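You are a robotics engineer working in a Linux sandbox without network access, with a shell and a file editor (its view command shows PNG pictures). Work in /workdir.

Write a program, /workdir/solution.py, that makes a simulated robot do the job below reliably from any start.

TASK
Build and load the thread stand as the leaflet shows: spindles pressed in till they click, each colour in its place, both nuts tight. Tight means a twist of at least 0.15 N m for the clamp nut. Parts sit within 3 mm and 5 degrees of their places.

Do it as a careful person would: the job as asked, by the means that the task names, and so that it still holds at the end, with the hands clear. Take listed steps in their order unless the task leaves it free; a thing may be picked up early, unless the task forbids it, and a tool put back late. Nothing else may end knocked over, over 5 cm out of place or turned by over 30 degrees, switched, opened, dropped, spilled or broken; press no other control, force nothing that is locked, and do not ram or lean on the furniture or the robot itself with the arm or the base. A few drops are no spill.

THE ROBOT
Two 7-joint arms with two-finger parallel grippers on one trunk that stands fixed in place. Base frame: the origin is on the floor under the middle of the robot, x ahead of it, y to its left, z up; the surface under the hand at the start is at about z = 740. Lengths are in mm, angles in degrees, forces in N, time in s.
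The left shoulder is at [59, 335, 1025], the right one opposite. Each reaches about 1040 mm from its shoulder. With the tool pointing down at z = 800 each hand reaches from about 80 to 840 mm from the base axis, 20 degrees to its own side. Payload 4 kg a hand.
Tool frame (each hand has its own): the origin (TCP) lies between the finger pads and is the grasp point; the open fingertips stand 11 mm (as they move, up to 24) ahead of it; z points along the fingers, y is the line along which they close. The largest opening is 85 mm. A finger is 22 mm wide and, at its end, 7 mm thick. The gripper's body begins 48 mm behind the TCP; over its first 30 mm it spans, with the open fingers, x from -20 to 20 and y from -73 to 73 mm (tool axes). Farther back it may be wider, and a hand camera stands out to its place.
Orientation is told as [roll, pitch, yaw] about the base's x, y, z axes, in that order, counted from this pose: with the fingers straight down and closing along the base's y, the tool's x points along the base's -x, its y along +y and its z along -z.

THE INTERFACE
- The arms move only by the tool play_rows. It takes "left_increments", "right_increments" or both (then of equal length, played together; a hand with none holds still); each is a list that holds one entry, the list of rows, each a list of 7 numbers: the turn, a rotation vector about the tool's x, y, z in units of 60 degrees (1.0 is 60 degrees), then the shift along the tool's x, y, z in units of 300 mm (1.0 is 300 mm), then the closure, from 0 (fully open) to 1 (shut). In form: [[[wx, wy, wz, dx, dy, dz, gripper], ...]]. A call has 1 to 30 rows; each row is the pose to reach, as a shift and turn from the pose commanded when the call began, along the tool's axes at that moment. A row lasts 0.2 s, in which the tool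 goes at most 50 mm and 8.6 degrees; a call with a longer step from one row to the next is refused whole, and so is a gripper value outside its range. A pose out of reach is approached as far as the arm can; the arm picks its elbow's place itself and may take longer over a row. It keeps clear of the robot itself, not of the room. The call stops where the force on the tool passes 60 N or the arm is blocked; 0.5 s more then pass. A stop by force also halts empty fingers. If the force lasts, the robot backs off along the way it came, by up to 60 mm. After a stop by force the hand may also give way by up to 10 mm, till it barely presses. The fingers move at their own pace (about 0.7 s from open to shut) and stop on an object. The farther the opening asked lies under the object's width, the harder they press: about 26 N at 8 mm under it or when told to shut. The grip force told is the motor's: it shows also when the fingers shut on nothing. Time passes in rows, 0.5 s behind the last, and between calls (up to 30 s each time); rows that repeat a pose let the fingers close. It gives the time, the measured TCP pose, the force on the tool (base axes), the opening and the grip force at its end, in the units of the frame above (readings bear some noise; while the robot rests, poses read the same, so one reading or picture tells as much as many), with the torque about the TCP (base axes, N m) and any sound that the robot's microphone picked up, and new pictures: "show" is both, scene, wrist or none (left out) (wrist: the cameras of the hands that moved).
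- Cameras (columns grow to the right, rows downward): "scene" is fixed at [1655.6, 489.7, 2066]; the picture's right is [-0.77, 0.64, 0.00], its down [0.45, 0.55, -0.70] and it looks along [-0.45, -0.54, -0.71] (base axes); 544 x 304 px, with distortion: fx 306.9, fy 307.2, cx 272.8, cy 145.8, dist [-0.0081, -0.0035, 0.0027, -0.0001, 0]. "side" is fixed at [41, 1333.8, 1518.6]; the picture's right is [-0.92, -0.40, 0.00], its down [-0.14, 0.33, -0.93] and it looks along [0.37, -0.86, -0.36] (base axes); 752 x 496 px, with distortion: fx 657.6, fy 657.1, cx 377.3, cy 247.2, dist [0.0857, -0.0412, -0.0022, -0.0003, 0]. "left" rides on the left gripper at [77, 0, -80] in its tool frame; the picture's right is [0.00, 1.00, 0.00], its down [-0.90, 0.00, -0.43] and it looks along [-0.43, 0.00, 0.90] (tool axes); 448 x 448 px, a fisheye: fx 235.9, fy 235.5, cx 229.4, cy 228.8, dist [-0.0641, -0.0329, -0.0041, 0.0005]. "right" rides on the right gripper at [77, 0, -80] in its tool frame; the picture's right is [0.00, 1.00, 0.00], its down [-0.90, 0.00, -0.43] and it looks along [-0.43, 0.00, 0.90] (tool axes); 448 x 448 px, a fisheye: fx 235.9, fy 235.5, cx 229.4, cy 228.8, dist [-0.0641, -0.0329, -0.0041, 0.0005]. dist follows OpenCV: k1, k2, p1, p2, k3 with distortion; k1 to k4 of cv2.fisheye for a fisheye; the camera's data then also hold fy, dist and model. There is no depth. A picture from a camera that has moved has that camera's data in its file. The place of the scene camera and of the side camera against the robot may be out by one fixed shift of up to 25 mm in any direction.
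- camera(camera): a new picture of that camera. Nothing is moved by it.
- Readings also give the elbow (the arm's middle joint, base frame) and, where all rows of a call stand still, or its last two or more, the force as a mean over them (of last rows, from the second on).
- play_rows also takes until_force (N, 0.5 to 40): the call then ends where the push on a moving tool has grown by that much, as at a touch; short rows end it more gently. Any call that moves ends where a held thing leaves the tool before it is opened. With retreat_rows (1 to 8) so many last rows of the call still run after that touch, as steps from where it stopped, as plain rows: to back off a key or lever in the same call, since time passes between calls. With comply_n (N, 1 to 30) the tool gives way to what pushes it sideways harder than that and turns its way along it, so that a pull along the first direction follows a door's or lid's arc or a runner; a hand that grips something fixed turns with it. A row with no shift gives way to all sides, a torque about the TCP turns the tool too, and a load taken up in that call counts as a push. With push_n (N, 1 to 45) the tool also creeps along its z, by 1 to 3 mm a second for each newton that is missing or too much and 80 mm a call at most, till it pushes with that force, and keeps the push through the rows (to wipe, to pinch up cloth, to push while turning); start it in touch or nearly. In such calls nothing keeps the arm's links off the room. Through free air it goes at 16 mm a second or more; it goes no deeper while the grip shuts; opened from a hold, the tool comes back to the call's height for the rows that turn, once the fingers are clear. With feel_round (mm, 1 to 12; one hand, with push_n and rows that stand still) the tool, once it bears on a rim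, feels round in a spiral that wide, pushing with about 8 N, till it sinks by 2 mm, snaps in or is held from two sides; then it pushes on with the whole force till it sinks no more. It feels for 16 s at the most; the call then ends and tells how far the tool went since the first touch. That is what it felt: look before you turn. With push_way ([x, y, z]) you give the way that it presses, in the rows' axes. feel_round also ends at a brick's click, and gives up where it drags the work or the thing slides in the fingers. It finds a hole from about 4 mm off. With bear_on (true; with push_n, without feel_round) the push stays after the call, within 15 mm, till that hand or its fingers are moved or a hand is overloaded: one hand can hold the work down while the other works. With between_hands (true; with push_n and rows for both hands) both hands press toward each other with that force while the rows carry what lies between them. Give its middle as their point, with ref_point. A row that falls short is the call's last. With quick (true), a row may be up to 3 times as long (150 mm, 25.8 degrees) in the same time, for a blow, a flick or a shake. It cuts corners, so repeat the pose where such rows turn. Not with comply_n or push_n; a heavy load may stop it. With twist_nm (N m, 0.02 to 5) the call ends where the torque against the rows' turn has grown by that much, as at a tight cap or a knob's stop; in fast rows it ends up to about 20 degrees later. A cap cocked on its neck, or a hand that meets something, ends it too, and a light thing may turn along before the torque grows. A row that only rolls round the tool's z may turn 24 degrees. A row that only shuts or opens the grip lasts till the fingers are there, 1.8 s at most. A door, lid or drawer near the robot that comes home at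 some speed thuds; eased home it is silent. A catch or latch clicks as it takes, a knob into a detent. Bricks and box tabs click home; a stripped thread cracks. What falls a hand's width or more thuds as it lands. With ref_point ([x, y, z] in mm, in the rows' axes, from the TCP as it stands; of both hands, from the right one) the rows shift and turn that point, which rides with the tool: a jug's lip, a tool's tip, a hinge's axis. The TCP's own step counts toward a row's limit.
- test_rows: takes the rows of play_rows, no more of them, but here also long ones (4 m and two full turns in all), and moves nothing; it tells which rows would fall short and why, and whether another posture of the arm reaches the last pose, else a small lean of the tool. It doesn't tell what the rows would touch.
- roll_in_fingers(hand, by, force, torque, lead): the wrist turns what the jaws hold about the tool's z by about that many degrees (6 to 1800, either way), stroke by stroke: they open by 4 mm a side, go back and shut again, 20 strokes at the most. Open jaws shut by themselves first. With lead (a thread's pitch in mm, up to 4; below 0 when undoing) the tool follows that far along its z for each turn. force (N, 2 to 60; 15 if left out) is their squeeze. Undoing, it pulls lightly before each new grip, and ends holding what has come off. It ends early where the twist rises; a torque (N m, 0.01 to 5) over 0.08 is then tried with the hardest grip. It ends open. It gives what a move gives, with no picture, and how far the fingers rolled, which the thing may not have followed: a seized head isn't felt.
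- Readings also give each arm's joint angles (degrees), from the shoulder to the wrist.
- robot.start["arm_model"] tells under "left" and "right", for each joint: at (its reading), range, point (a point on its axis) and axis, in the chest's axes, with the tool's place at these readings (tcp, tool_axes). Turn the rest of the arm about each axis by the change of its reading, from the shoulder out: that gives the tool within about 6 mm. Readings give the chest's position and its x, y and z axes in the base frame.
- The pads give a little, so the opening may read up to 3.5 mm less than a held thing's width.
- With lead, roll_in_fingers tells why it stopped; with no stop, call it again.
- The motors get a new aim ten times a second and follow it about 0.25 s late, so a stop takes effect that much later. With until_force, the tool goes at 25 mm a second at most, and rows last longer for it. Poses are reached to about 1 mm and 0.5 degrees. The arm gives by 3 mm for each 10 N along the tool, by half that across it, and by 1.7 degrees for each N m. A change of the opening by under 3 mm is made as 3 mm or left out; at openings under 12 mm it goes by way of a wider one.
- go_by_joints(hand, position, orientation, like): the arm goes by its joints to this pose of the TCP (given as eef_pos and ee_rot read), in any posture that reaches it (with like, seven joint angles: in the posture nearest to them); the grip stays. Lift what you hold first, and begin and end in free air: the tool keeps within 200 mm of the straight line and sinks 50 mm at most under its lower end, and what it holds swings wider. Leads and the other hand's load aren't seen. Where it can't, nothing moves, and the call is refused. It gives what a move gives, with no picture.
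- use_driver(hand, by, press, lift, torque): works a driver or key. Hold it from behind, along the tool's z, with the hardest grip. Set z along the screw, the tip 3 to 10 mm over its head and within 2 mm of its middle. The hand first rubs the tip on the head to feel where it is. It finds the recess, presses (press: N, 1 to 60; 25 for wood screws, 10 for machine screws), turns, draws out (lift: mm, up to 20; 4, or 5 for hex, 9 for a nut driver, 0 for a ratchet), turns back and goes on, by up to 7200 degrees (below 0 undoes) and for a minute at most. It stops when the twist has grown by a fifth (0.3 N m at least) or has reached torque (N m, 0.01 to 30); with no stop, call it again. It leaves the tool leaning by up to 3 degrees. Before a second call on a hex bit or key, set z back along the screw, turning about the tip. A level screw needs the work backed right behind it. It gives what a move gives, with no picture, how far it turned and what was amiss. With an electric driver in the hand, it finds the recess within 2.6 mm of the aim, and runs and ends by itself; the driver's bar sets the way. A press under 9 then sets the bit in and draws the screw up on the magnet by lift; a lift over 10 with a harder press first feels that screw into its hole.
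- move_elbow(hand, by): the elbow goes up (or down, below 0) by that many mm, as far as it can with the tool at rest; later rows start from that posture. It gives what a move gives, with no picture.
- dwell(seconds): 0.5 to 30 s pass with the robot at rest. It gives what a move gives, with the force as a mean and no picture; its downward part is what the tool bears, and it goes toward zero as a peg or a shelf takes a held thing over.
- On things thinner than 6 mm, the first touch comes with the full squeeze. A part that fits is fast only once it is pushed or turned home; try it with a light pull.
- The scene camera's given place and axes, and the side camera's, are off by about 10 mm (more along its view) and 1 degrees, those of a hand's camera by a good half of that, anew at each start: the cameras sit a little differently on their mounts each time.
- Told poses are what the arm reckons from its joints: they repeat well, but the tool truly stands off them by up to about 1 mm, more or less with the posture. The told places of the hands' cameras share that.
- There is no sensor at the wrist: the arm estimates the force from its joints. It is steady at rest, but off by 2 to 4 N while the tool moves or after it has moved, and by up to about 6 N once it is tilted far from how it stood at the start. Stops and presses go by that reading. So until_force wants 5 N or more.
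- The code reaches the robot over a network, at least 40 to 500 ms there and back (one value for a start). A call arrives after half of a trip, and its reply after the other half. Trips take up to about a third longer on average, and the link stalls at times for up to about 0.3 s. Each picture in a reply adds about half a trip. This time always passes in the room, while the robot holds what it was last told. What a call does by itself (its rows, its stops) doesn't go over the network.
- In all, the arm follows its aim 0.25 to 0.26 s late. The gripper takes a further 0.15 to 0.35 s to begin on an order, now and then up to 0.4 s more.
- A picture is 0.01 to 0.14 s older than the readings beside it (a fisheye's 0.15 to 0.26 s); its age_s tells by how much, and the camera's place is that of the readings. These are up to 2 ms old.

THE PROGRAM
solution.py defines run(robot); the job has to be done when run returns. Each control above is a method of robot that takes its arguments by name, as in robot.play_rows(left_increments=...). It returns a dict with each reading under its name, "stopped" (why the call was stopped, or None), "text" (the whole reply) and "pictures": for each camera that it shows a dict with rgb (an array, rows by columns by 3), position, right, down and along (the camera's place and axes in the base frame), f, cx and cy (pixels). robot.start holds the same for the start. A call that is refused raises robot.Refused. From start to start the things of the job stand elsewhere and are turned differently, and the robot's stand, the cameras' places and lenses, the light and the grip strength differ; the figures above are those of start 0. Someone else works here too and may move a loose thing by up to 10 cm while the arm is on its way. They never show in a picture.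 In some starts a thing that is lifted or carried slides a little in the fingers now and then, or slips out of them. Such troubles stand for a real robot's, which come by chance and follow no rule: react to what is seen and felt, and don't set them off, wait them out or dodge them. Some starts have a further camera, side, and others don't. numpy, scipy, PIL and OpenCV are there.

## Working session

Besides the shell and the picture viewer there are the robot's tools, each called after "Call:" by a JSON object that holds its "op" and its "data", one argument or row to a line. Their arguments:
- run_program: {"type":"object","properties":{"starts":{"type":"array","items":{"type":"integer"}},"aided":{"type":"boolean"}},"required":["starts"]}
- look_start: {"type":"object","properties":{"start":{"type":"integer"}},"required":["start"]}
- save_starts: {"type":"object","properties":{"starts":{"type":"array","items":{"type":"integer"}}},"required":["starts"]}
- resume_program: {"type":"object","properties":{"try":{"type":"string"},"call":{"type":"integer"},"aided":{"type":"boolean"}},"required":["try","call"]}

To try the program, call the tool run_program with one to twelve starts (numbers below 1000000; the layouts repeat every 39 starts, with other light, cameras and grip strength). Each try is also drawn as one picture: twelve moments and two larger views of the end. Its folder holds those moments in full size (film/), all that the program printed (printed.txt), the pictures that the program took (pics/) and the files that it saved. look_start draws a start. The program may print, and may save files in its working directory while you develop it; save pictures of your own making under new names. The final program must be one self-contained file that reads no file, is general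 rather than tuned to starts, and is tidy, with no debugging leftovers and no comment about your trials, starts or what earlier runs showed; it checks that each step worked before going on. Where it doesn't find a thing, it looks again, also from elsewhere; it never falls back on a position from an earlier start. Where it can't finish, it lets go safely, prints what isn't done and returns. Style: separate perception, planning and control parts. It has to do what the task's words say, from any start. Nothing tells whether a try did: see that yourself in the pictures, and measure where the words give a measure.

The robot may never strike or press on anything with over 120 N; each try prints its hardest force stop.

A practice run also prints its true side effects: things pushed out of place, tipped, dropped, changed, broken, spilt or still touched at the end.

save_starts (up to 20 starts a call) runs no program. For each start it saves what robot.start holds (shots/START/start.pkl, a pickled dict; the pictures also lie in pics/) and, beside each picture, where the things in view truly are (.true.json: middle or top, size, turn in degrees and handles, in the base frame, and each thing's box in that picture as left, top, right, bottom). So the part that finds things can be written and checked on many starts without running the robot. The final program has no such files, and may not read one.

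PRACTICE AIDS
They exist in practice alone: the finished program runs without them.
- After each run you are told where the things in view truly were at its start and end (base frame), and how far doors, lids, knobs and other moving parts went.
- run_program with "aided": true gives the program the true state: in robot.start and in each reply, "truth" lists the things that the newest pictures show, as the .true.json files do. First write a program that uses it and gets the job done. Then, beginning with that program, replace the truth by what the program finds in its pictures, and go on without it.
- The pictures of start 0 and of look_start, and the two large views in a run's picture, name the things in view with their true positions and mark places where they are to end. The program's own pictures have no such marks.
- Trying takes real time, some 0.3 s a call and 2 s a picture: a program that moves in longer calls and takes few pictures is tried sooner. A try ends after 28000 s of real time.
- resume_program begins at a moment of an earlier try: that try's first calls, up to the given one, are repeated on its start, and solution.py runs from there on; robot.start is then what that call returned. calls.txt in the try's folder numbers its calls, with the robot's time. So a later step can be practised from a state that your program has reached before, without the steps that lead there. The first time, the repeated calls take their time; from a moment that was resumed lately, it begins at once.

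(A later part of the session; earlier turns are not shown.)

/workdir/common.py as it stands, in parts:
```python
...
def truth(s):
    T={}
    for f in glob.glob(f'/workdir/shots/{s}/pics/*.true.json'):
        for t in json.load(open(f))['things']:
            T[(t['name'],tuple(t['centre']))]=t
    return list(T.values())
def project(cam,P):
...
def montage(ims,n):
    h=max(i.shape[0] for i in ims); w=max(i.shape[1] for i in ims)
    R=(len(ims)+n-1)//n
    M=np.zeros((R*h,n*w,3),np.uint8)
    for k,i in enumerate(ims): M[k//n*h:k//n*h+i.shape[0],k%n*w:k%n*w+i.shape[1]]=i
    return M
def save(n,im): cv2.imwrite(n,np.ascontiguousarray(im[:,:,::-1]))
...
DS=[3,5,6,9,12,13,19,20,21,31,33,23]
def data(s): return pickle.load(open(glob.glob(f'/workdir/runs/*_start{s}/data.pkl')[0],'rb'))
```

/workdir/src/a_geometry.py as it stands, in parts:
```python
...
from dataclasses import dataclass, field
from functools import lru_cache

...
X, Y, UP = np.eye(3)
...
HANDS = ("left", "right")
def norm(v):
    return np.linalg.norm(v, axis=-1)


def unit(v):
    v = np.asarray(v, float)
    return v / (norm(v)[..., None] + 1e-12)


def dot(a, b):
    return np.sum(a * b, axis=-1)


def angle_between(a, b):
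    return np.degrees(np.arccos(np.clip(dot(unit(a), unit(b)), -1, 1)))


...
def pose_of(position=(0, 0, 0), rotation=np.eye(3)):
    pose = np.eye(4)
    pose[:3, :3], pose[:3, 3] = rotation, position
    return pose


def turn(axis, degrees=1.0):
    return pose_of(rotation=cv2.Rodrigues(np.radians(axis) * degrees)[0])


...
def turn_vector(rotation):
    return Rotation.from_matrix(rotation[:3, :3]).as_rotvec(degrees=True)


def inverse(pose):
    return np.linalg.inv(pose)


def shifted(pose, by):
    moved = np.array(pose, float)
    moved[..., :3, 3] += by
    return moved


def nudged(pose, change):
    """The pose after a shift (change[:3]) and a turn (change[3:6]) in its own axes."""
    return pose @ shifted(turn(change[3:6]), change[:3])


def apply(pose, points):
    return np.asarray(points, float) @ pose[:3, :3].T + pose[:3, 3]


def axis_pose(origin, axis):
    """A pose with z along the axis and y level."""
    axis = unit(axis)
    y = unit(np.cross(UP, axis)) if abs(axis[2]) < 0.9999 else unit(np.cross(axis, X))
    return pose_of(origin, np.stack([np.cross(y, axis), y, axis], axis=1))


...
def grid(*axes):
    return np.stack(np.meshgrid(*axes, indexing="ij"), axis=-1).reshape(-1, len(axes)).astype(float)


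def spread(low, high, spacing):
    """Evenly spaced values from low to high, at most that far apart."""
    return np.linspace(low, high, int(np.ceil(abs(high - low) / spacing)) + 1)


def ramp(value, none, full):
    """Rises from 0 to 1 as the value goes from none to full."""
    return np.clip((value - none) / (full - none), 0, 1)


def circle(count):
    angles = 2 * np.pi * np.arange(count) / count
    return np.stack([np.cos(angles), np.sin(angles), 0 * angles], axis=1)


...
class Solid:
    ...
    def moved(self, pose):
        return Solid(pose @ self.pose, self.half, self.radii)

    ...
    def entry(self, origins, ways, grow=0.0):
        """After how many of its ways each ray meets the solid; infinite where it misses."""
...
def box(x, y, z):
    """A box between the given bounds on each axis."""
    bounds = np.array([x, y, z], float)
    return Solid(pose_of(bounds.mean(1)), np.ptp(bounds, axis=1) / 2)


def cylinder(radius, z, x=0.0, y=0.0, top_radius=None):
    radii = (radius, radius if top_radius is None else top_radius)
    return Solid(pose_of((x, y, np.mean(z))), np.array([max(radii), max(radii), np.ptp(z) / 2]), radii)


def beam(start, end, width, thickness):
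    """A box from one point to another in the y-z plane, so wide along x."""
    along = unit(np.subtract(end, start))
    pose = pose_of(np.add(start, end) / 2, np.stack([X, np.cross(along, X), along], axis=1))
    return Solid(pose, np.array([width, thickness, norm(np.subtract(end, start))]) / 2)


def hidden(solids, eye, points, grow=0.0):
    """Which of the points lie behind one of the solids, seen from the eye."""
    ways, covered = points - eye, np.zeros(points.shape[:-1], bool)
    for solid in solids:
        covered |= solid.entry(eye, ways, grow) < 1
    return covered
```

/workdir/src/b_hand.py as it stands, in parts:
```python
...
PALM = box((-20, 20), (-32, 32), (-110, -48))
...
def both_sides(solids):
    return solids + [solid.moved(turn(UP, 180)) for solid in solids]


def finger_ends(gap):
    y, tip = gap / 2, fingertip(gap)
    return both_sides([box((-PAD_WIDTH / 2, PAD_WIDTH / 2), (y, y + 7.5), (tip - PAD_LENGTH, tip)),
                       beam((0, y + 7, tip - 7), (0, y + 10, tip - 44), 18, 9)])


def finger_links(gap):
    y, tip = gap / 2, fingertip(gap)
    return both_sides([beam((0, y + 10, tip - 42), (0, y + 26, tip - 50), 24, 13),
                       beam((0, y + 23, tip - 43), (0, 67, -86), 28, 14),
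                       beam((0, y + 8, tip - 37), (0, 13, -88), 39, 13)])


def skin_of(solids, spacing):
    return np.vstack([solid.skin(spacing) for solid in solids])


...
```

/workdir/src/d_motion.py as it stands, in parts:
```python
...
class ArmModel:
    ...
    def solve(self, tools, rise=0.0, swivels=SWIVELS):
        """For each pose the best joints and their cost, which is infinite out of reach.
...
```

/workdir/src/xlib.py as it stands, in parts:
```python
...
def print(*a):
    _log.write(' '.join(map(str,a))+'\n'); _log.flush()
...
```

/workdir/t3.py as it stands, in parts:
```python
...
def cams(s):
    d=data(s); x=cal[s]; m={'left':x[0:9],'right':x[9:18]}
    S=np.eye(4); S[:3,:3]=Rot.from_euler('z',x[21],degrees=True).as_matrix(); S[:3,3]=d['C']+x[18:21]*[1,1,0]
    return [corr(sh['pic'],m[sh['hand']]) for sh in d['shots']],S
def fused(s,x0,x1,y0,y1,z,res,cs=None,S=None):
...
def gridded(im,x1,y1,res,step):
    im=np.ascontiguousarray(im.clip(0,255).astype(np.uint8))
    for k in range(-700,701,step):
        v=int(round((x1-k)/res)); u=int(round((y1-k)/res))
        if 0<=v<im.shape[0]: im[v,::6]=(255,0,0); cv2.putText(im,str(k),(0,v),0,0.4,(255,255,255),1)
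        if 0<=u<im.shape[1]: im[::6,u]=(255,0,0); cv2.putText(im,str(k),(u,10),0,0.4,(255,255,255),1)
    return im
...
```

View /workdir/v/a.png

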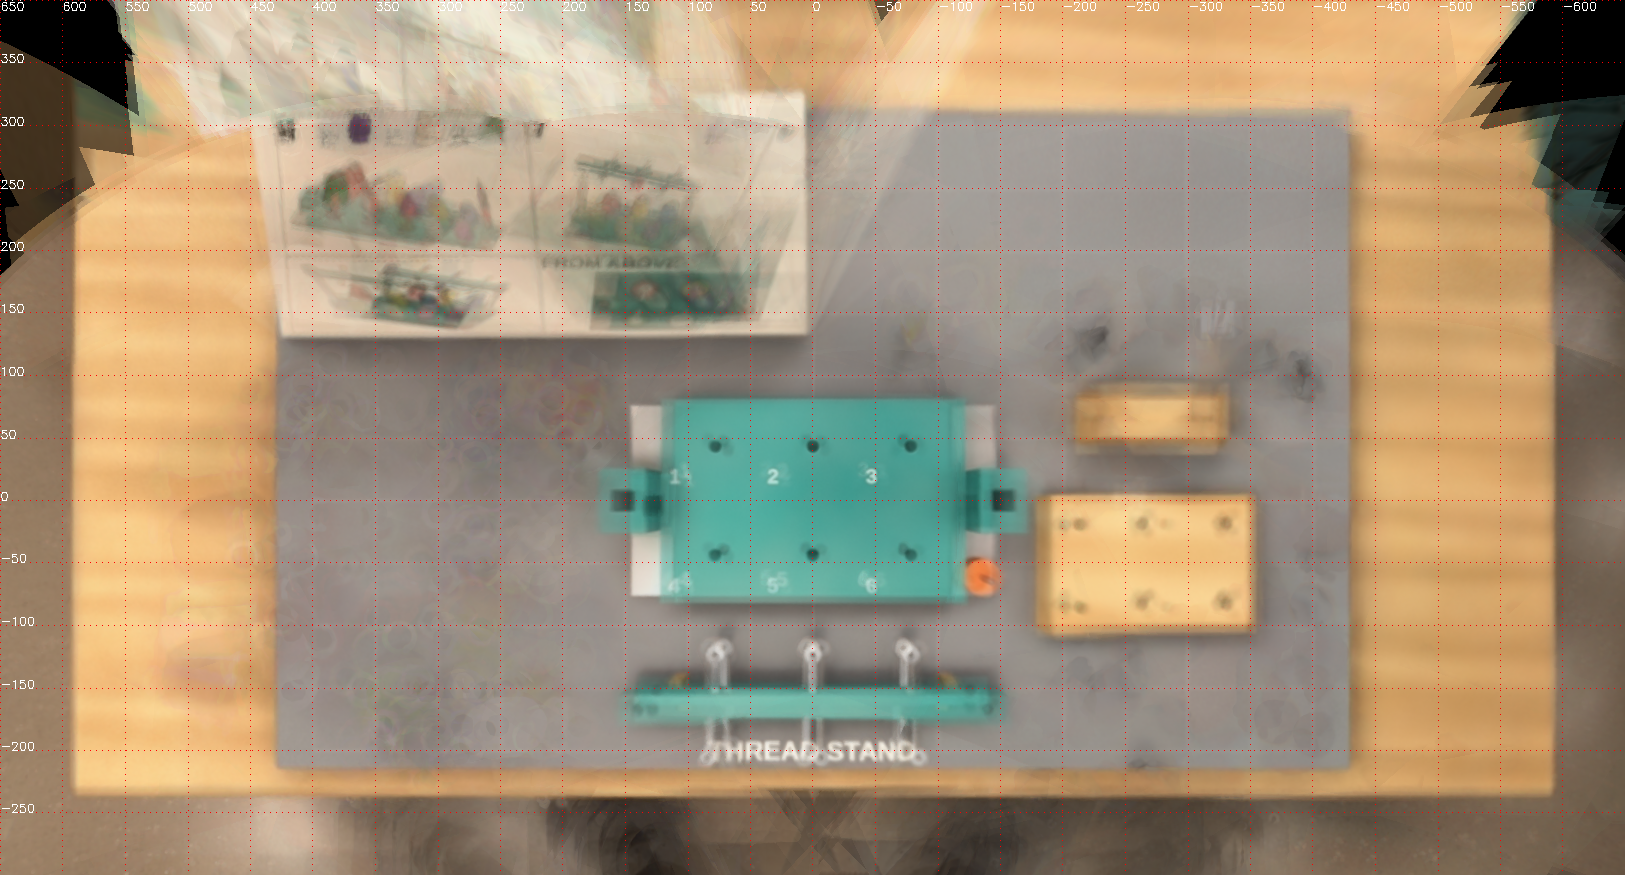

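View /workdir/v/b.png

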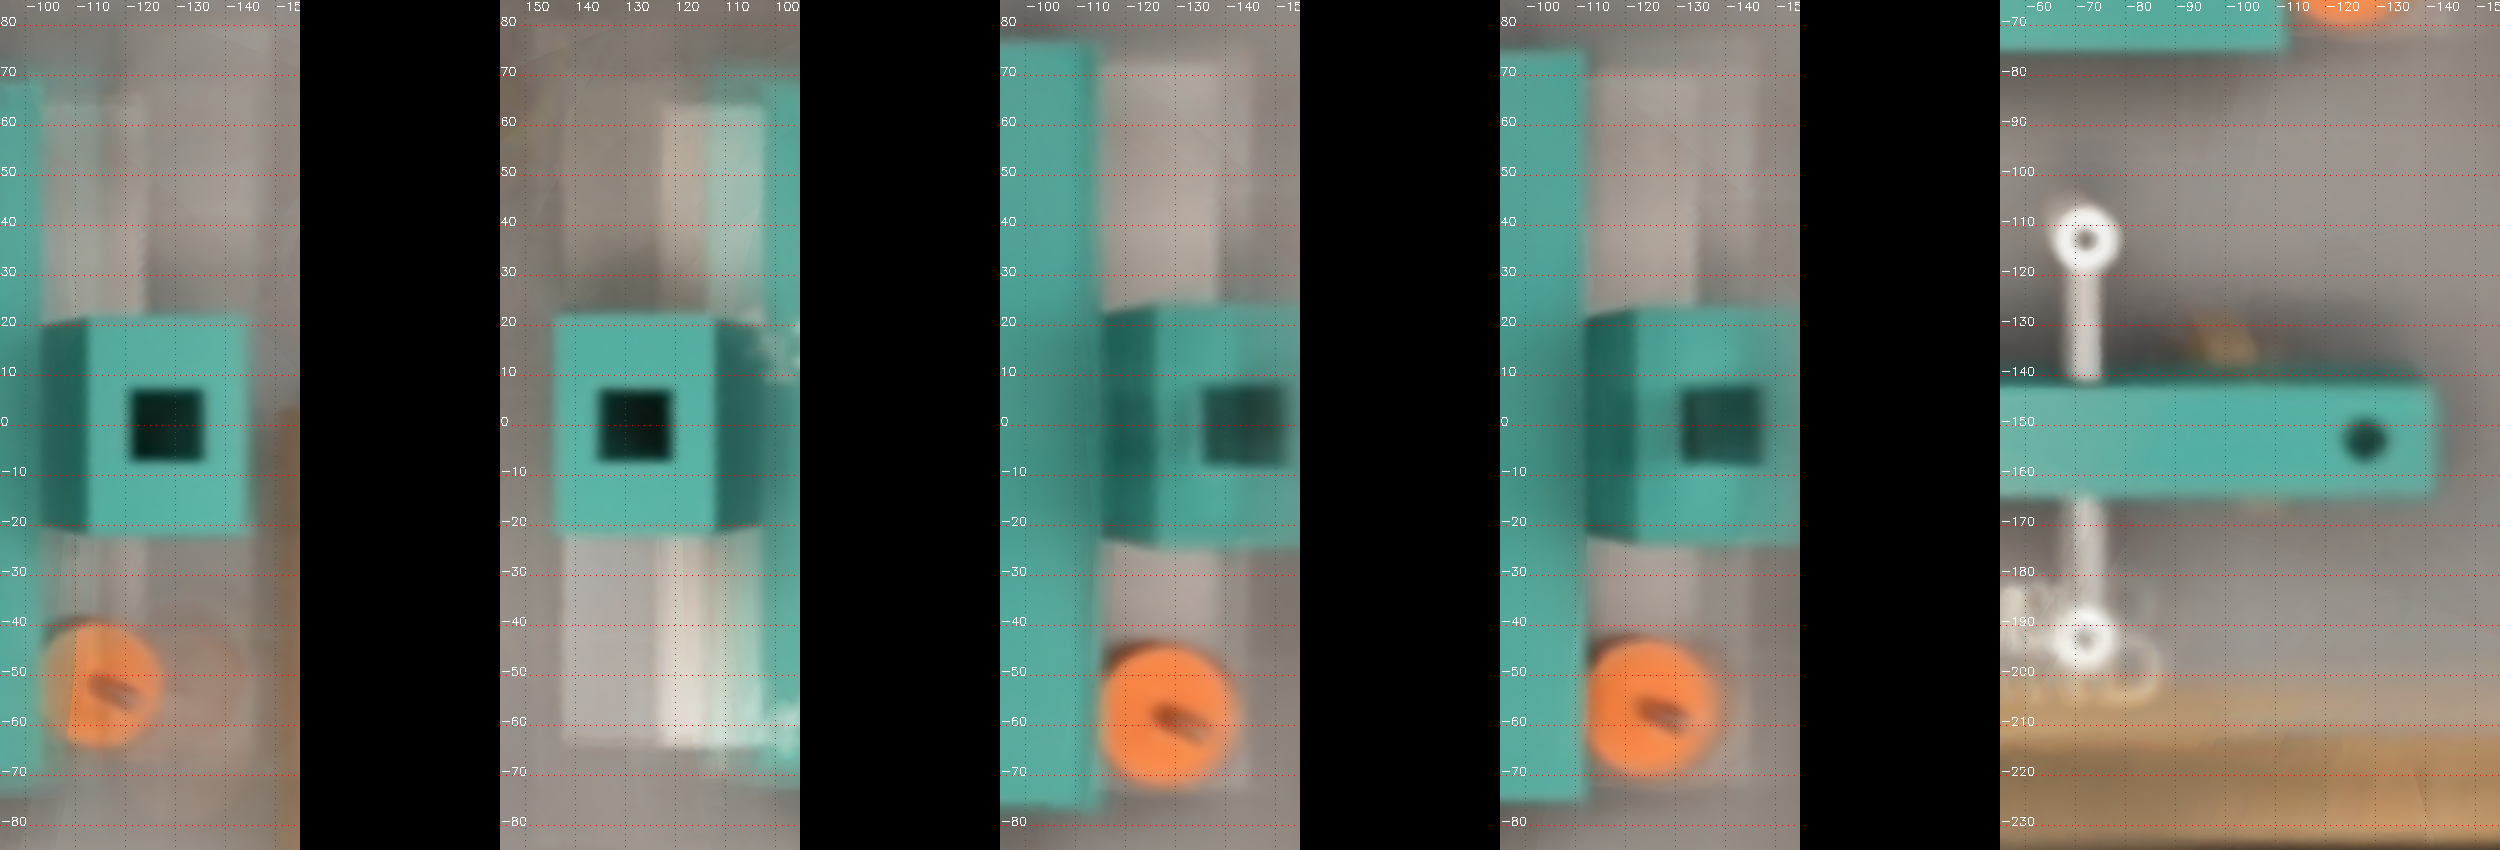

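```bash
cd /workdir && cat > t4.py <<'E'
from t3 import *
CS={s:cams(s) for s in DS[:6]}
def avg(x0,x1,y0,y1,z,res,step): return gridded(np.median([fused(s,x0,x1,y0,y1,z,res,*CS[s]) for s in CS],0),x1,y1,res,step)
save('v/b.png',montage([avg(-120,110,-370,-160,z,0.4,10) for z in (-6,4,12)],3))
# colours
def gray(c,S):
    a=np.stack(np.meshgrid(np.arange(-200,120,10),np.arange(-400,420,10),[-18],indexing='ij'),-1).reshape(-1,3)+S[:3,3]
    uv=project(c,a); ok=(np.hypot(uv[:,0]-c['cx'],uv[:,1]-c['cy'])<200)&(uv[:,1]<270)
    v=c['rgb'][uv[ok,1].astype(int),uv[ok,0].astype(int)].astype(float)
    return np.median(v[(np.ptp(v,axis=1)/v.max(1).clip(1))<0.22],0)
from collections import defaultdict
R=defaultdict(list)
for s in DS:
    cs,S=cams(s); C=S[:3,3]; T=truth(s)
    pts={t['name'].split()[0]:[np.array(t['centre'])-[0,0,14*(t['tilt']<5)]] for t in T if 'mini' in t['name']}
    pts['teal']=[C+[0,y,0] for y in(-60,-20,60)]+[C+[-153,30,0]]; pts['orange']=[C+[-66,-128,-6]]; pts['rack']=[C+[-48,-265,-6]]; pts['table']=[C+[x,y,-30] for x in(-100,100) for y in(-520,560)]
    pts['paper']=[C+[131+0.616*d,y,-18+0.788*d] for d in(8,) for y in (60,200,380)]; pts['floor']=[C+[-330,y,-30] for y in(-500,500)]
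    pts['dark']=[np.array(t['centre']) for t in T if 'spindle' in t['name']]
    for c in cs:
        g=gray(c,S)
        for k,P in pts.items():
            for p in P:
                uv=project(c,p); d=p-c['position']
                if np.hypot(uv[0]-c['cx'],uv[1]-c['cy'])<180 and uv[1]<265 and (k not in 'red yellow green blue purple white' or np.hypot(*d[:2])>0.5*-d[2]):
                    R[k].append(cv2.getRectSubPix(c['rgb'],(3,3),tuple(map(float,uv))).mean((0,1))/g)
np.set_printoptions(precision=2,suppress=True,linewidth=200)
for k,v in R.items():
    v=np.array(v); ch=v/v.sum(1,keepdims=True); m=np.median(ch,0); d=np.linalg.norm(ch-m,axis=1)
    print(k,len(v),m,'dev',np.percentile(d,[50,80,90,97]).round(3),'max',np.percentile(v.max(1),[3,20,50,80,97]))
im=np.zeros((448,448,12),np.float32); print(cv2.__version__,cv2.remap(im,np.zeros((5,5,2),np.float32),None,cv2.INTER_LINEAR).shape)
E
time python3 t4.py
```

```text
yellow 37 [0.47 0.39 0.13] dev [0.02 0.04 0.05 0.05] max [0.95 1.05 1.23 1.33 1.57]
teal 423 [0.19 0.41 0.4 ] dev [0.01 0.03 0.06 0.11] max [1.03 1.22 1.31 1.39 1.58]
orange 103 [0.51 0.31 0.18] dev [0.05 0.1  0.12 0.18] max [1.39 1.55 1.7  1.79 1.97]
rack 67 [0.42 0.35 0.24] dev [0.01 0.03 0.04 0.06] max [1.46 1.57 1.7  1.76 1.84]
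paper 177 [0.35 0.34 0.31] dev [0.01 0.01 0.03 0.04] max [0.98 1.4  1.56 1.65 1.72]
dark 328 [0.35 0.33 0.32] dev [0.01 0.01 0.02 0.03] max [0.3  0.43 0.54 0.63 0.73]
white 31 [0.34 0.34 0.33] dev [0.01 0.02 0.02 0.03] max [1.07 1.17 1.43 1.66 1.89]
table 144 [0.42 0.34 0.24] dev [0.01 0.03 0.05 0.07] max [1.35 1.42 1.52 1.67 1.8 ]
floor 32 [0.38 0.33 0.29] dev [0.01 0.02 0.03 0.03] max [0.26 0.32 0.87 1.11 1.21]
green 30 [0.27 0.46 0.28] dev [0.02 0.03 0.04 0.06] max [0.62 0.67 0.8  0.99 1.13]
purple 32 [0.34 0.24 0.42] dev [0.02 0.03 0.04 0.05] max [0.59 0.68 0.82 1.08 1.19]
red 38 [0.55 0.23 0.22] dev [0.02 0.05 0.07 0.07] max [0.72 0.85 1.08 1.25 1.43]
blue 37 [0.23 0.29 0.48] dev [0.02 0.03 0.08 0.09] max [0.66 0.76 0.84 0.96 1.36]
4.12.0 (5, 5, 12)
real	0m13.703s
user	0m10.714s
sys	0m3.836s
```

View /workdir/v/b.png

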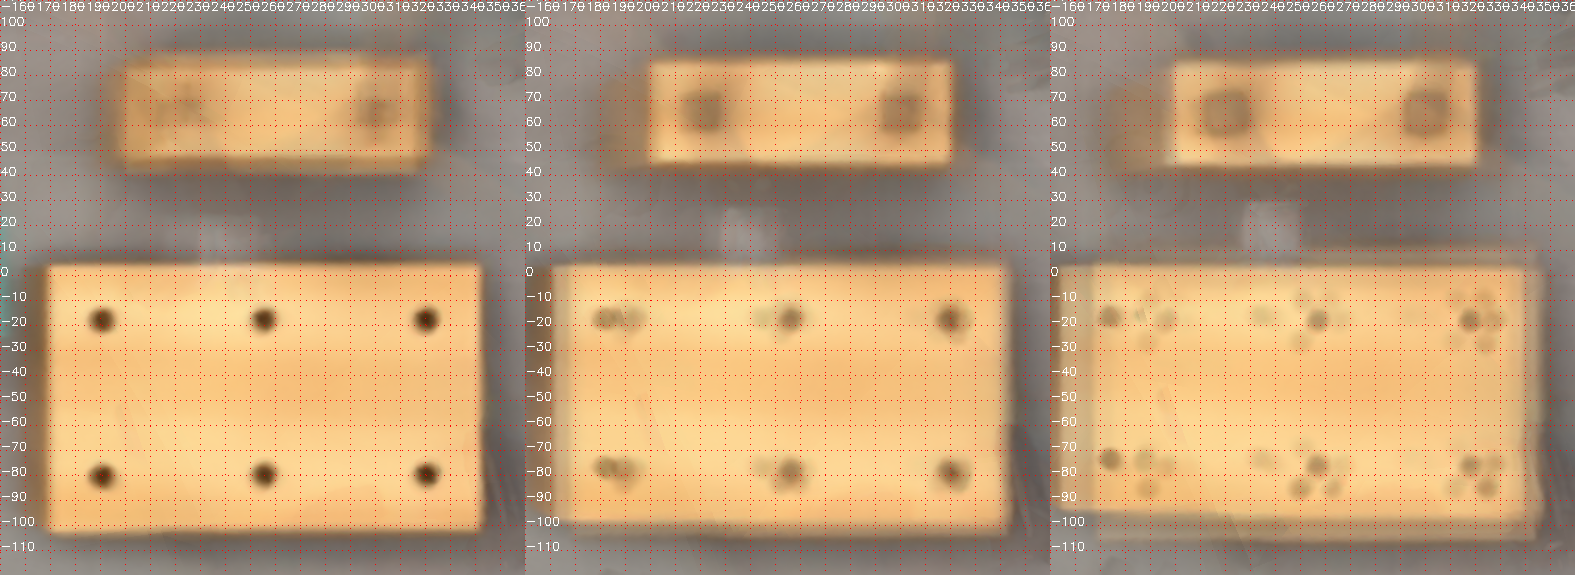

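```bash
cd /workdir && cat > src/b_kit.py <<'E'


TABLE, MAT_TOP = 740.0, 752.0
TINTS = {"red": (0.55, 0.23, 0.22), "yellow": (0.47, 0.40, 0.13), "blue": (0.23, 0.29, 0.48),
         "green": (0.27, 0.46, 0.27), "purple": (0.34, 0.24, 0.42), "teal": (0.19, 0.41, 0.40),
         "orange": (0.52, 0.31, 0.17), "wood": (0.42, 0.345, 0.235), "grey": (0.333, 0.333, 0.333)}
LOOKS = [*TINTS, "dark", "pale", "paper"]


@dataclass(eq=False)
class Kind:
    """What a kind of thing is like. Its own z points up when it is in its place."""
    name: str
    look: str
    solids: list
    openings: list = ()         # flat solids that show dark from the side of their z
    tilts: tuple = (0,)         # the leans in which it can come to rest
    levels: tuple = (MAT_TOP,)  # the heights on which it can rest
    twins: int = 1              # how many turns about its z look alike; 0 for a round thing
    reversible: bool = False    # whether it is the same upside down

    @cached_property
    def vertices(self):
        return np.vstack([solid.vertices() for solid in self.solids])

    @cached_property
    def middle(self):
        return (self.vertices.min(0) + self.vertices.max(0)) / 2

    @cached_property
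    def skin(self):
        return skin_of(self.solids, 6.0)


@dataclass(eq=False)
class Thing:
    kind: Kind
    pose: np.ndarray
    support: float = 0.0        # the share of its outline that the pictures bear out

    @property
    def solids(self):
        return [solid.moved(self.pose) for solid in self.kind.solids]

    @property
    def middle(self):
        return apply(self.pose, self.kind.middle)

    @property
    def tilt(self):
        return angle_between(self.pose[:3, 2], UP)


def opening(radius, z, x=0.0, y=0.0, facing=1):
    return cylinder(radius, (0, 0)).moved(shifted(turn(X, 90 - 90 * facing), (x, y, z)))


def cone(colour):
    solids = [cylinder(22, (0, 3)), cylinder(21, (3, 55), top_radius=18),
              cylinder(18, (55, 63), top_radius=12), cylinder(11, (63, 68))]
    return Kind(f"{colour} cone", "pale" if colour == "white" else colour, solids, [opening(7, 68)],
                (0, 94), (TABLE, MAT_TOP), twins=0)


# Places on the base, as the leaflet shows them: x toward its back row, y toward hole 1.
HOLES = grid((40, -40), (72, 0, -72), (0,))
CONES = [cone(colour) for colour in ("red", "yellow", "blue", "green", "white", "purple")]
SOCKETS = grid((0,), (128, -128), (-14,))
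SEAT = np.array([-58.0, -128.0, -6.0])
FLANGE, SHOULDER, BAR_THICKNESS = 4.0, 150.0, 8.0

BASE = Kind("base", "teal", [box((-75, 75), (-110, 110), (-14, 0))] + both_sides([box((-22, 22), (112, 144), (-14, 15))]),
            [opening(4, 0, x, y) for x, y, _ in HOLES] + both_sides([box((-7.3, 7.3), (120.7, 135.3), (15, 15))]),
            levels=(MAT_TOP + 4,), twins=2)
BASE_FITTINGS = [box((-75, 75), (-145, 145), (-18, -14)), cylinder(14, (-14, SEAT[2]), *SEAT[:2]),
                 cylinder(2.5, (SEAT[2], SEAT[2] + 13), *SEAT[:2])]
SPINDLE = Kind("spindle", "dark", [cylinder(3.85, (-11, 0)), cylinder(17, (0, FLANGE)), cylinder(6.45, (FLANGE, 39)),
                                   cylinder(6.45, (39, 48), top_radius=3.5)],
               tilts=(0, 39, 86, 106, 121), levels=(TABLE, MAT_TOP, MAT_TOP + 12), twins=0)
BOBBIN = Kind("bobbin", "pale", [cylinder(10.4, (0, 12))], [opening(3.3, 12), opening(3.3, 0, facing=-1)],
              (0, 42, 90), (TABLE, MAT_TOP), twins=0, reversible=True)
NUT = Kind("nut", "dark", [cylinder(12.5, (0, 12))], [], (0, 40, 90), (TABLE, MAT_TOP), twins=0, reversible=True)
POST = Kind("post", "pale", [box((-7, 7), (-7, 7), (0, SHOULDER)), cylinder(3, (SHOULDER, 169))],
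            tilts=(90,), levels=(MAT_TOP, MAT_TOP + 16), twins=4)
BAR = Kind("guide bar", "teal", [box((-11, 11), (-142, 142), (0, BAR_THICKNESS))],
           both_sides([opening(4, BAR_THICKNESS, y=128)]), levels=(MAT_TOP, MAT_TOP + 10), twins=2)
EYELETS = [box((-46, 46), (y - 6.5, y + 6.5), (2, BAR_THICKNESS)) for y in (-72, 0, 72)]

MAT = Kind("mat", "grey", [box((-262, 262), (-430, 430), (0, MAT_TOP - TABLE))], levels=(TABLE,), twins=2)
RACK = Kind("rack", "wood", [box((-54, 54), (-87.5, 87.5), (0, 12))],
            [opening(4.5, 12, x, y) for x, y in grid((-31, 31), (-65, 0, 65))], twins=2)
HOLDER = Kind("post holder", "wood", [box((-20, 20), (-60, 60), (0, 26))], twins=2)
HOLDER_PLACES = grid((0,), (40, -40), (0,))
LEAFLET = Kind("leaflet", "paper", [beam((0, 0, 2), (0, 190, 245), 420, 4)])
E
cat > src/c_sight.py <<'E'


# ======================================================================================
# Perception
# ======================================================================================

class View:
    """A picture from a hand's fisheye camera, with the camera's place and what the hand hides."""
    FIELD = 208
    SHRINK = 4

    def __init__(self, picture, tool, gap, mount, bench):
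        axes = np.transpose([picture[name] for name in ("right", "down", "along")])
        self.told = pose_of(picture["position"], Rotation.from_matrix(axes).as_matrix())
        self.focus = np.array([picture["f"], picture["fy"]], np.float32)
        self.centre = np.array([picture["cx"], picture["cy"]], np.float32)
        self.distortion = np.r_[picture["dist"][::-1], 1.0].astype(np.float32)
        self.rgb = np.ascontiguousarray(picture["rgb"])
        self.hand = [solid.moved(tool) for solid in finger_ends(gap) + finger_links(gap) + [PALM]]
        self.bench = bench
        self.remount(mount)

    def remount(self, mount):
        """Corrects the camera's told place by how it truly sits on the hand."""
        self.pose = nudged(self.told, mount)
        self.eye = self.pose[:3, 3]

    def project(self, points):
        local = ((points - self.eye) @ self.pose[:3, :3]).astype(np.float32)
        radius = np.hypot(local[..., 0], local[..., 1]) + 1e-6
        angle = np.minimum(np.arctan2(radius, local[..., 2]), 1.25)
        scale = angle * np.polyval(self.distortion, angle ** 2) / radius
        return local[..., :2] * scale[..., None] * self.focus + self.centre

    @staticmethod
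    def sample(image, pixels):
        flat = pixels.reshape(-1, pixels.shape[-2], 2).astype(np.float32)
        return cv2.remap(image, flat, None, cv2.INTER_LINEAR).reshape(pixels.shape[:-1] + image.shape[2:])

    @cached_property
    def usable(self):
        """One where a pixel is within the lens's circle and not on the hand."""
        rows, columns = self.rgb.shape[:2]
        pixels = (grid(np.arange(rows // self.SHRINK), np.arange(columns // self.SHRINK))[:, ::-1] + 0.5) * self.SHRINK
        offsets, angles = (pixels - self.centre) / self.focus, np.linspace(0, 1.25, 60)
        angle = np.interp(norm(offsets), angles * np.polyval(self.distortion, angles ** 2), angles)
        rays = np.c_[unit(offsets) * np.sin(angle)[:, None], np.cos(angle)] @ self.pose[:3, :3].T
        free = (norm(pixels - self.centre) < self.FIELD) & ~hidden(self.hand, self.eye, self.eye + 300 * rays, grow=2.5)
        return cv2.resize(free.reshape(rows // self.SHRINK, -1).astype(np.float32), (columns, rows))

    @cached_property
    def image(self):
        """The picture with the grey of the mat as one."""
        image = cv2.GaussianBlur(self.rgb.astype(np.float32), (0, 0), 0.7)
        pixels = self.project(self.bench)
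        colours = self.sample(image, pixels)[self.sample(self.usable, pixels) > 0.9]
        greys = colours[(np.ptp(colours, axis=1) < 0.22 * colours.max(1)) & (colours.max(1) > 70)]
        return image / (np.median(greys, axis=0) if len(greys) > 15 else np.float32(135))

    @cached_property
    def likeness(self):
        """For each pixel, how well it agrees with each of the looks, and then whether it is usable."""
        value = self.image.max(2)
        shares = (self.image + 0.02) / (self.image + 0.02).sum(2, keepdims=True)
        off = {name: norm(shares - np.float32(tint)) for name, tint in TINTS.items()}
        looks = {name: ramp(off[name], 0.11, 0.055) * ramp(value, 0.3, 0.5) for name in TINTS}
        looks["wood"] = ramp(off["grey"], 0.06, 0.10) * ramp(off["wood"], 0.12, 0.08) * ramp(value, 0.8, 1.05)
        looks["grey"] = ramp(off["grey"], 0.08, 0.05)
        looks["dark"] = ramp(value, 0.8, 0.52) * ramp(off["grey"], 0.14, 0.08)
        looks["paper"] = ramp(off["grey"], 0.09, 0.06) * ramp(value, 1.1, 1.3)
        blue = self.rgb[..., 2]
        looks["pale"] = ramp(blue / (cv2.medianBlur(blue, 91) + 1.0), 1.0, 1.18) * ramp(off["grey"], 0.09, 0.06)
        return (np.dstack([looks[name] for name in LOOKS] + [np.ones_like(value)]) * self.usable[..., None]).astype(np.float32)


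def outline(kind, eye, spacing):
    """Points on a kind's contour and on its openings as seen from an eye in its own frame.

    Returns the points, the way outward at each, and which of them lie on an opening.
    """
    lens = inverse(axis_pose(eye, kind.middle - eye))

    def flat(points):
        local = apply(lens, points)
        return local[:, :2] / local[:, 2:]

    facing = [solid for solid in kind.openings if dot(unit(eye - solid.pose[:3, 3]), solid.pose[:3, 2]) > 0.35]
    loops = [solid.vertices() for solid in kind.solids + facing]
    loops = [loop[cv2.convexHull(flat(loop).astype(np.float32), returnPoints=False)[:, 0]] for loop in loops]
    parts = []
    for index, loop in enumerate(loops):
        sides = np.roll(loop, -1, axis=0) - loop
        ends = np.cumsum(norm(sides))
        marks = spread(0, ends[-1], min(spacing, ends[-1] / 12))[1:] - 0.7
        which = np.searchsorted(ends, marks)
        points = loop[which] + unit(sides[which]) * (marks - ends[which] + norm(sides[which]))[:, None]
        outward = unit(np.cross(sides[which], points - eye))
        is_opening = np.full(len(points), index >= len(kind.solids))
        covered = np.zeros(len(points), bool)
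        for other in loops[:len(kind.solids)]:
            walls = unit(np.cross(np.roll(other, -1, axis=0) - other, other - eye))
            covered |= ((points + 0.8 * outward - eye) @ walls.T).max(1) < 0
        parts.append([values[is_opening | ~covered] for values in (points, outward, is_opening)])
    return [np.concatenate(values) for values in zip(*parts)]


def edge_misses(view, thing, reach, blockers):
    """How far the picture's edges lie from a thing's outline, in pixels, looking within reach.

    Returns the outline's points, how each moves in the picture, the misses and the edges' strengths.
    """
    kind, pose = thing.kind, thing.pose
    spacing = max(norm(view.eye - thing.middle) / 110, norm(np.ptp(kind.vertices, axis=0)) / 45)
    points, outward, is_opening = outline(kind, apply(inverse(pose), view.eye), spacing)
    points, outward = apply(pose, points), outward @ pose[:3, :3].T
    pixels = view.project(points)
    normals = unit(view.project(points + outward) - pixels)
    slopes = np.stack([dot(view.project(points + axis) - pixels, normals) for axis in np.eye(3)], axis=1)
    offsets = np.arange(-reach - 1.0, reach + 1.1, 0.5)
    lines = pixels[:, None] + offsets[:, None] * normals[:, None]
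    colours = view.sample(view.image, lines)
    changes = colours[:, 2:] - colours[:, :-2]
    dark_inside = is_opening | (kind.look == "dark")
    rise = np.where(dark_inside[:, None], changes.mean(2), norm(changes) / np.sqrt(3))
    peaks = (rise[:, 1:-1] >= rise[:, :-2]) & (rise[:, 1:-1] > rise[:, 2:])
    best = np.argmax(peaks * rise[:, 1:-1] * np.exp(-0.7 * (offsets[2:-2] / reach) ** 2), axis=1)
    before, top, after = (rise[np.arange(len(best)), best + k] for k in range(3))
    misses = offsets[2:-2][best] + 0.25 * (before - after) / np.minimum(before - 2 * top + after, -1e-6)
    strengths = ramp(top, 0.012, 0.05) * peaks[np.arange(len(best)), best]
    seen = (view.sample(view.usable, pixels + 2 * normals) > 0.9) & ~hidden(blockers, view.eye, points + outward)
    return points[seen], slopes[seen], np.where(strengths > 0, misses, reach)[seen], strengths[seen]


def fitted(thing, views, slack, blockers=(), frame=None, reaches=(6, 4, 3, 2, 2)):
    """The thing moved so that its outline lies on the edges in the views.

    slack tells how far it may be expected to shift and to turn, along the axes of the frame.
    """
    frame = pose_of(thing.middle) if frame is None else frame
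    stiffness = np.diag(1 / np.r_[slack, 0.5] ** 2)
    change, start = np.zeros(7), inverse(frame) @ thing.pose
    for reach in reaches:
        found = [edge_misses(view, thing, reach, blockers) for view in views]
        points, slopes, misses, strengths = (np.concatenate(values) for values in zip(*found))
        slopes, arms = slopes @ frame[:3, :3], apply(inverse(frame), points) - change[:3]
        rows = np.c_[slopes, np.radians(np.cross(arms, slopes)), np.ones(len(points))]
        misses, step = misses - change[6], np.zeros(7)
        for _ in range(4):
            weights = strengths / (1 + ((misses - rows @ step) / (0.3 * reach)) ** 2) ** 2
            weighted = rows.T * weights / 2
            step = np.linalg.solve(weighted @ rows + stiffness, weighted @ misses - stiffness @ change)
        change += step
        thing = Thing(thing.kind, nudged(frame, change) @ start)
    borne = strengths * ramp(np.abs(misses - rows @ step), 1.3, 0.5)
    thing.support = borne.sum() / max(len(borne), 20)
    return thing


class Search:
    """Looks for things within an area by laying the views over each other at various heights."""

    def __init__(self, views, centre, half, step=2.5):
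        self.views, self.step = views, step
        self.low = np.asarray(centre[:2]) - half
        self.shape = tuple(np.ceil(2 * np.asarray(half) / step).astype(int) + 1)
        self.cells = grid(*map(np.arange, self.shape)).reshape(*self.shape, 2) * step + self.low
        self.open = np.ones(self.shape, np.float32)
        self._layers = {}

    def at(self, level):
        return np.dstack([self.cells, np.full(self.shape, level)])

    def layer(self, level):
        """The likenesses on a level plane, as a mean over the views that gives near ones more weight."""
        if level not in self._layers:
            points, total = self.at(level), 0
            for view in self.views:
                weights = (300 ** 2 / dot(points - view.eye, points - view.eye)).astype(np.float32)
                total = total + view.sample(view.likeness, view.project(points)) * np.minimum(weights, 2)[..., None] ** 2
            self._layers[level] = np.moveaxis(total[..., :-1] / (total[..., -1:] + 0.05), 2, 0).copy()
        return self._layers[level]

    def rule_out(self, thing):
        """What lies under or over this thing is no longer taken for anything else."""
        for solid in thing.solids:
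            self.open[np.isfinite(solid.entry(self.at(2000), -UP, grow=2.0))] = 0

    def best(self, kind, count=1):
        """The likeliest few poses for a thing of the kind, each with its score."""
        layers, results = {}, []
        for pose, marks in stances(kind, self.step):
            score = np.zeros(self.shape, np.float32)
            for look, (dx, dy), level, weight in marks:
                if (look, level) not in layers:
                    layers[look, level] = self.layer(level)[look] * self.open
                target, source = zip(*((slice(max(-d, 0), max(n - d, 0)), slice(max(d, 0), max(n + d, 0)))
                                       for d, n in zip((dx, dy), self.shape)))
                score[target] += weight * layers[look, level][source]
            cell = np.unravel_index(np.argmax(score), self.shape)
            results.append((score[cell], Thing(kind, shifted(pose, np.r_[self.cells[cell], 0]))))
        return sorted(results, key=lambda result: -result[0])[:count]


@lru_cache(maxsize=None)
def stances(kind, step):
    """The ways in which a kind can rest, each with marks: where it should show, and where not."""
    look, dark, size = LOOKS.index(kind.look), LOOKS.index("dark"), norm(np.ptp(kind.vertices, axis=0))
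    results = []
    for tilt in kind.tilts:
        span = 360 / (kind.twins or 360) if tilt == 0 else 180 if kind.reversible and tilt == 90 else 360
        for azimuth in np.arange(0, span, np.clip(np.degrees(3.5 * step / size), 4, 30)):
            pose = turn(UP, azimuth) @ turn(Y, tilt)
            pose = shifted(pose, -apply(pose, kind.middle) * (1, 1, 0) - apply(pose, kind.vertices)[:, 2].min() * UP)
            eye = apply(inverse(pose), 3000 * UP)
            points, outward, is_opening = outline(kind, eye, size / 9)
            points, outward = points[~is_opening], outward[~is_opening]
            inner = points - max(step, 2.5) * outward
            tops = [solid.pose[:3, 3] for solid in kind.openings if dot(unit(eye), solid.pose[:3, 2]) > 0.6]
            groups = [(look, inner, 0.7), (look, (inner + kind.middle) / 2, 0.3),
                      (look, points + (step + 3) * outward, -0.8), (dark, tops, 0.3)]
            for level in kind.levels:
                placed, marks = shifted(pose, level * UP), {}
                for which, group, weight in groups:
                    for x, y, z in apply(placed, np.reshape(group, (-1, 3))) / step:
                        key = which, (round(x), round(y)), round(z / 2) * 2 * step
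                        marks[key] = marks.get(key, 0) + weight / len(group)
                results.append((placed, [(*key, np.float32(weight)) for key, weight in marks.items()]))
    return results


def dark_spot(view, point, radius, reach):
    """Where the dark spot of this radius that lies nearest to a point on a level face shows, or None."""
    side = spread(-reach - 2 * radius, reach + 2 * radius, 0.3)
    points = point + grid(side, side, (0,)).reshape(len(side), len(side), 3)
    pixels = view.project(points)
    green = view.sample(view.image, pixels)[..., 1]
    ground = np.median(green)
    labels, count = ndimage.label((green < 0.55 * ground) | (view.sample(view.usable, pixels) < 0.9))
    spots = []
    for label in set(range(1, count + 1)) - set(np.r_[labels[[0, -1]].ravel(), labels[:, [0, -1]].ravel()]):
        blob = labels == label
        if 0.5 < blob.sum() * 0.3 ** 2 / (np.pi * radius ** 2) < 1.6:
            weights = ramp(green, 0.75 * ground, 0.45 * ground) * ndimage.binary_dilation(blob, iterations=6)
            spots.append(np.tensordot(weights, points, 2) / weights.sum())
    return view.project(min(spots, key=lambda spot: norm(spot - point))) if spots else None


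def calibrate(views, base):
    """From each hand's views of the base's holes: the base's pose, and how each camera sits on its hand.

    Returns None if the holes do not show or do not agree.
    """
    spots = HOLES - 1.1 * UP
    slack = np.r_[[8, 8, 8, 1, 1, 1] * len(views), 100, 100, 0.7, 30]

    def unpack(values):
        mounts = dict(zip(views, values[:-4].reshape(-1, 6)))
        for hand, mount in mounts.items():
            for view in views[hand]:
                view.remount(mount)
        return nudged(base, np.r_[values[-4:-1], 0, 0, values[-1]]), mounts

    def misses(values):
        pose, _ = unpack(values)
        return np.concatenate([view.project(apply(pose, spot)) - pixel for view, spot, pixel in seen] + [0.4 * values / slack])

    values = np.zeros(len(slack))
    for reach in (22, 8, 4):
        pose, _ = unpack(values)
        seen = [(view, spot, dark_spot(view, apply(pose, spot), 4.0, reach))
                for hand in views for view in views[hand] for spot in spots]
        seen = [sighting for sighting in seen if sighting[2] is not None]
        values = least_squares(misses, values, loss="soft_l1", f_scale=0.5, diff_step=None, x_scale=slack).x
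    enough = all(sum(view in views[hand] for view, _, _ in seen) >= 15 for hand in views)
    return unpack(values) if enough and np.median(np.abs(misses(values))) < 0.6 else None
E
sed -i 's/from functools import lru_cache/from functools import cached_property, lru_cache/' src/a_geometry.py
cat > P.py <<'E'
# offline access to the program's parts
import sys,time
from common import *
exec(''.join(open('/workdir/src/'+f).read() for f in ('a_geometry.py','b_hand.py','b_kit.py','c_sight.py','d_motion.py')))
np.set_printoptions(precision=2,suppress=True,linewidth=200)
def views_of(s):
    d=data(s); bench=d['C']+grid(np.arange(-200,121,20),np.arange(-400,401,20),(-18,))
    V=[]
    for sh in d['shots']:
        v=View(sh['pic'],sh['tool'],sh['gap'],np.zeros(6),bench); v.tag=sh['tag']; v.side=sh['hand']; V.append(v)
    return d,V
def draw(view,things,centre=None,r=40,size=240,txt=None):
    c=view.project(things[0].middle if centre is None else centre); k=size/(2*r)
    M=np.array([[k,0,size/2-k*c[0]],[0,k,size/2-k*c[1]]]); im=cv2.warpAffine(view.rgb,M,(size,size),flags=cv2.INTER_CUBIC)
    for t in things:
        p,_,_=outline(t.kind,apply(inverse(t.pose),view.eye),3.0)
        for u in (view.project(apply(t.pose,p))-c)*k+size/2: cv2.circle(im,(int(round(u[0])),int(round(u[1]))),1,(0,255,0),-1)
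    return label(im,txt) if txt is not None else im
E
cat > t5.py <<'E'
from P import *
out={}
for s in DS:
    d,V=views_of(s); t=time.time()
    r=calibrate({h:[v for v in V if v.side==h and v.tag[:3]=='cal'] for h in HANDS},pose_of(d['C']+[4,-3,0])@turn(UP,2))
    print(s,round(time.time()-t,1),r and (r[0][:3,3]-d['C'],turn_vector(r[0])[2].round(2),r[1])); out[s]=r
pickle.dump(out,open('cal12b.pkl','wb'))
E
python3 t5.py
```

```text
3 0.4 None
5 0.4 None
6 0.5 None
9 0.5 None
12 0.5 None
13 0.4 None
19 0.4 None
20 0.5 None
21 0.6 None
31 0.5 None
33 0.5 None
23 0.5 None
```

```bash
cd /workdir && python3 - <<'E'
p='src/c_sight.py'; s=open(p).read()
s=s.replace('local = ((points - self.eye) @ self.pose[:3, :3]).astype(np.float32)','local = (points - self.eye) @ self.pose[:3, :3]')
s=s.replace('''        self.focus = np.array([picture["f"], picture["fy"]], np.float32)
        self.centre = np.array([picture["cx"], picture["cy"]], np.float32)
        self.distortion = np.r_[picture["dist"][::-1], 1.0].astype(np.float32)''','''        self.focus = np.array([picture["f"], picture["fy"]])
        self.centre = np.array([picture["cx"], picture["cy"]])
        self.distortion = np.r_[picture["dist"][::-1], 1.0]''')
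s=s.replace(' diff_step=None,','')
s=s.replace('radius = np.hypot(local[..., 0], local[..., 1]) + 1e-6','radius = np.sqrt(local[..., 0] ** 2 + local[..., 1] ** 2) + 1e-9')
open(p,'w').write(s)
E
python3 t5.py
```

```text
3 0.9 (array([ 0.06, -0.62,  0.24]), np.float64(-0.12), {'left': array([ 1.25,  2.56, -7.69, -0.02, -0.44,  0.05]), 'right': array([ -1.4 ,  -5.08, -14.06,   0.19,   0.36,   0.45])})
5 0.9 (array([ 0.63, -0.12,  0.04]), np.float64(0.12), {'left': array([ 0.44, -0.84,  0.54, -0.22, -0.04,  0.35]), 'right': array([ -0.49,   1.7 , -17.23,  -0.02,   0.13,  -0.19])})
6 0.8 (array([-0.08,  1.08, -0.13]), np.float64(-0.45), {'left': array([-0.38,  0.84, -2.66, -0.11,  0.34,  0.02]), 'right': array([ 2.68, -0.25, -7.3 , -0.46,  0.21,  0.04])})
9 0.9 (array([0.74, 0.33, 0.39]), np.float64(0.08), {'left': array([-0.44, -3.93,  5.35, -0.49,  0.3 ,  0.38]), 'right': array([ 5.25,  1.01, -5.17, -0.95,  0.29, -0.46])})
12 1.1 (array([-0.51, -0.17, -0.41]), np.float64(-0.32), {'left': array([ 9.94, -0.53, -3.64,  0.86, -1.63,  0.67]), 'right': array([ -6.4 ,  -5.26, -11.59,  -0.87,   0.11,   1.01])})
13 0.9 (array([ 0.05,  0.47, -0.18]), np.float64(-0.2), {'left': array([-0.84,  2.27, -3.53, -0.23,  0.59,  0.17]), 'right': array([ 2.15, -1.28,  8.87, -0.89,  0.53,  0.36])})
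19 1.0 (array([ 0.66, -0.3 ,  0.24]), np.float64(0.11), {'left': array([  0.45,   1.37, -15.47,  -0.24,   0.61,  -0.05]), 'right': array([ 1.61,  1.98, -1.27, -0.81,  0.25,  0.37])})
20 0.9 (array([1.11, 0.77, 0.06]), np.float64(0.29), {'left': array([-1.38, -1.82, -5.06, -0.57,  0.4 ,  0.24]), 'right': array([-2.66, -2.53,  3.58, -0.48,  0.63, -0.11])})
21 0.8 (array([ 0.98,  0.14, -0.04]), np.float64(0.43), {'left': array([ 4.14,  0.01, -0.89, -0.58,  0.31, -0.12]), 'right': array([5.37, 0.12, 8.4 , 0.18, 1.04, 0.28])})
31 0.8 (array([1.14, 0.55, 0.24]), np.float64(0.56), {'left': array([ 1.68,  0.65, -0.13, -0.07, -0.21, -0.29]), 'right': array([-2.95,  4.1 ,  2.82,  0.42,  0.55, -0.07])})
33 0.8 (array([1.42, 0.54, 0.34]), np.float64(-0.24), {'left': array([-4.48, -6.67, -7.66, -0.25,  0.57,  0.61]), 'right': array([ 1.45,  6.79,  3.19, -0.09, -0.17,  0.09])})
23 0.8 (array([-0.96,  0.32, -0.5 ]), np.float64(0.08), {'left': array([-2.34, -2.34, -1.26, -0.69,  0.12,  0.64]), 'right': array([-4.34, -2.18, -4.26,  0.1 ,  0.1 , -0.86])})
```

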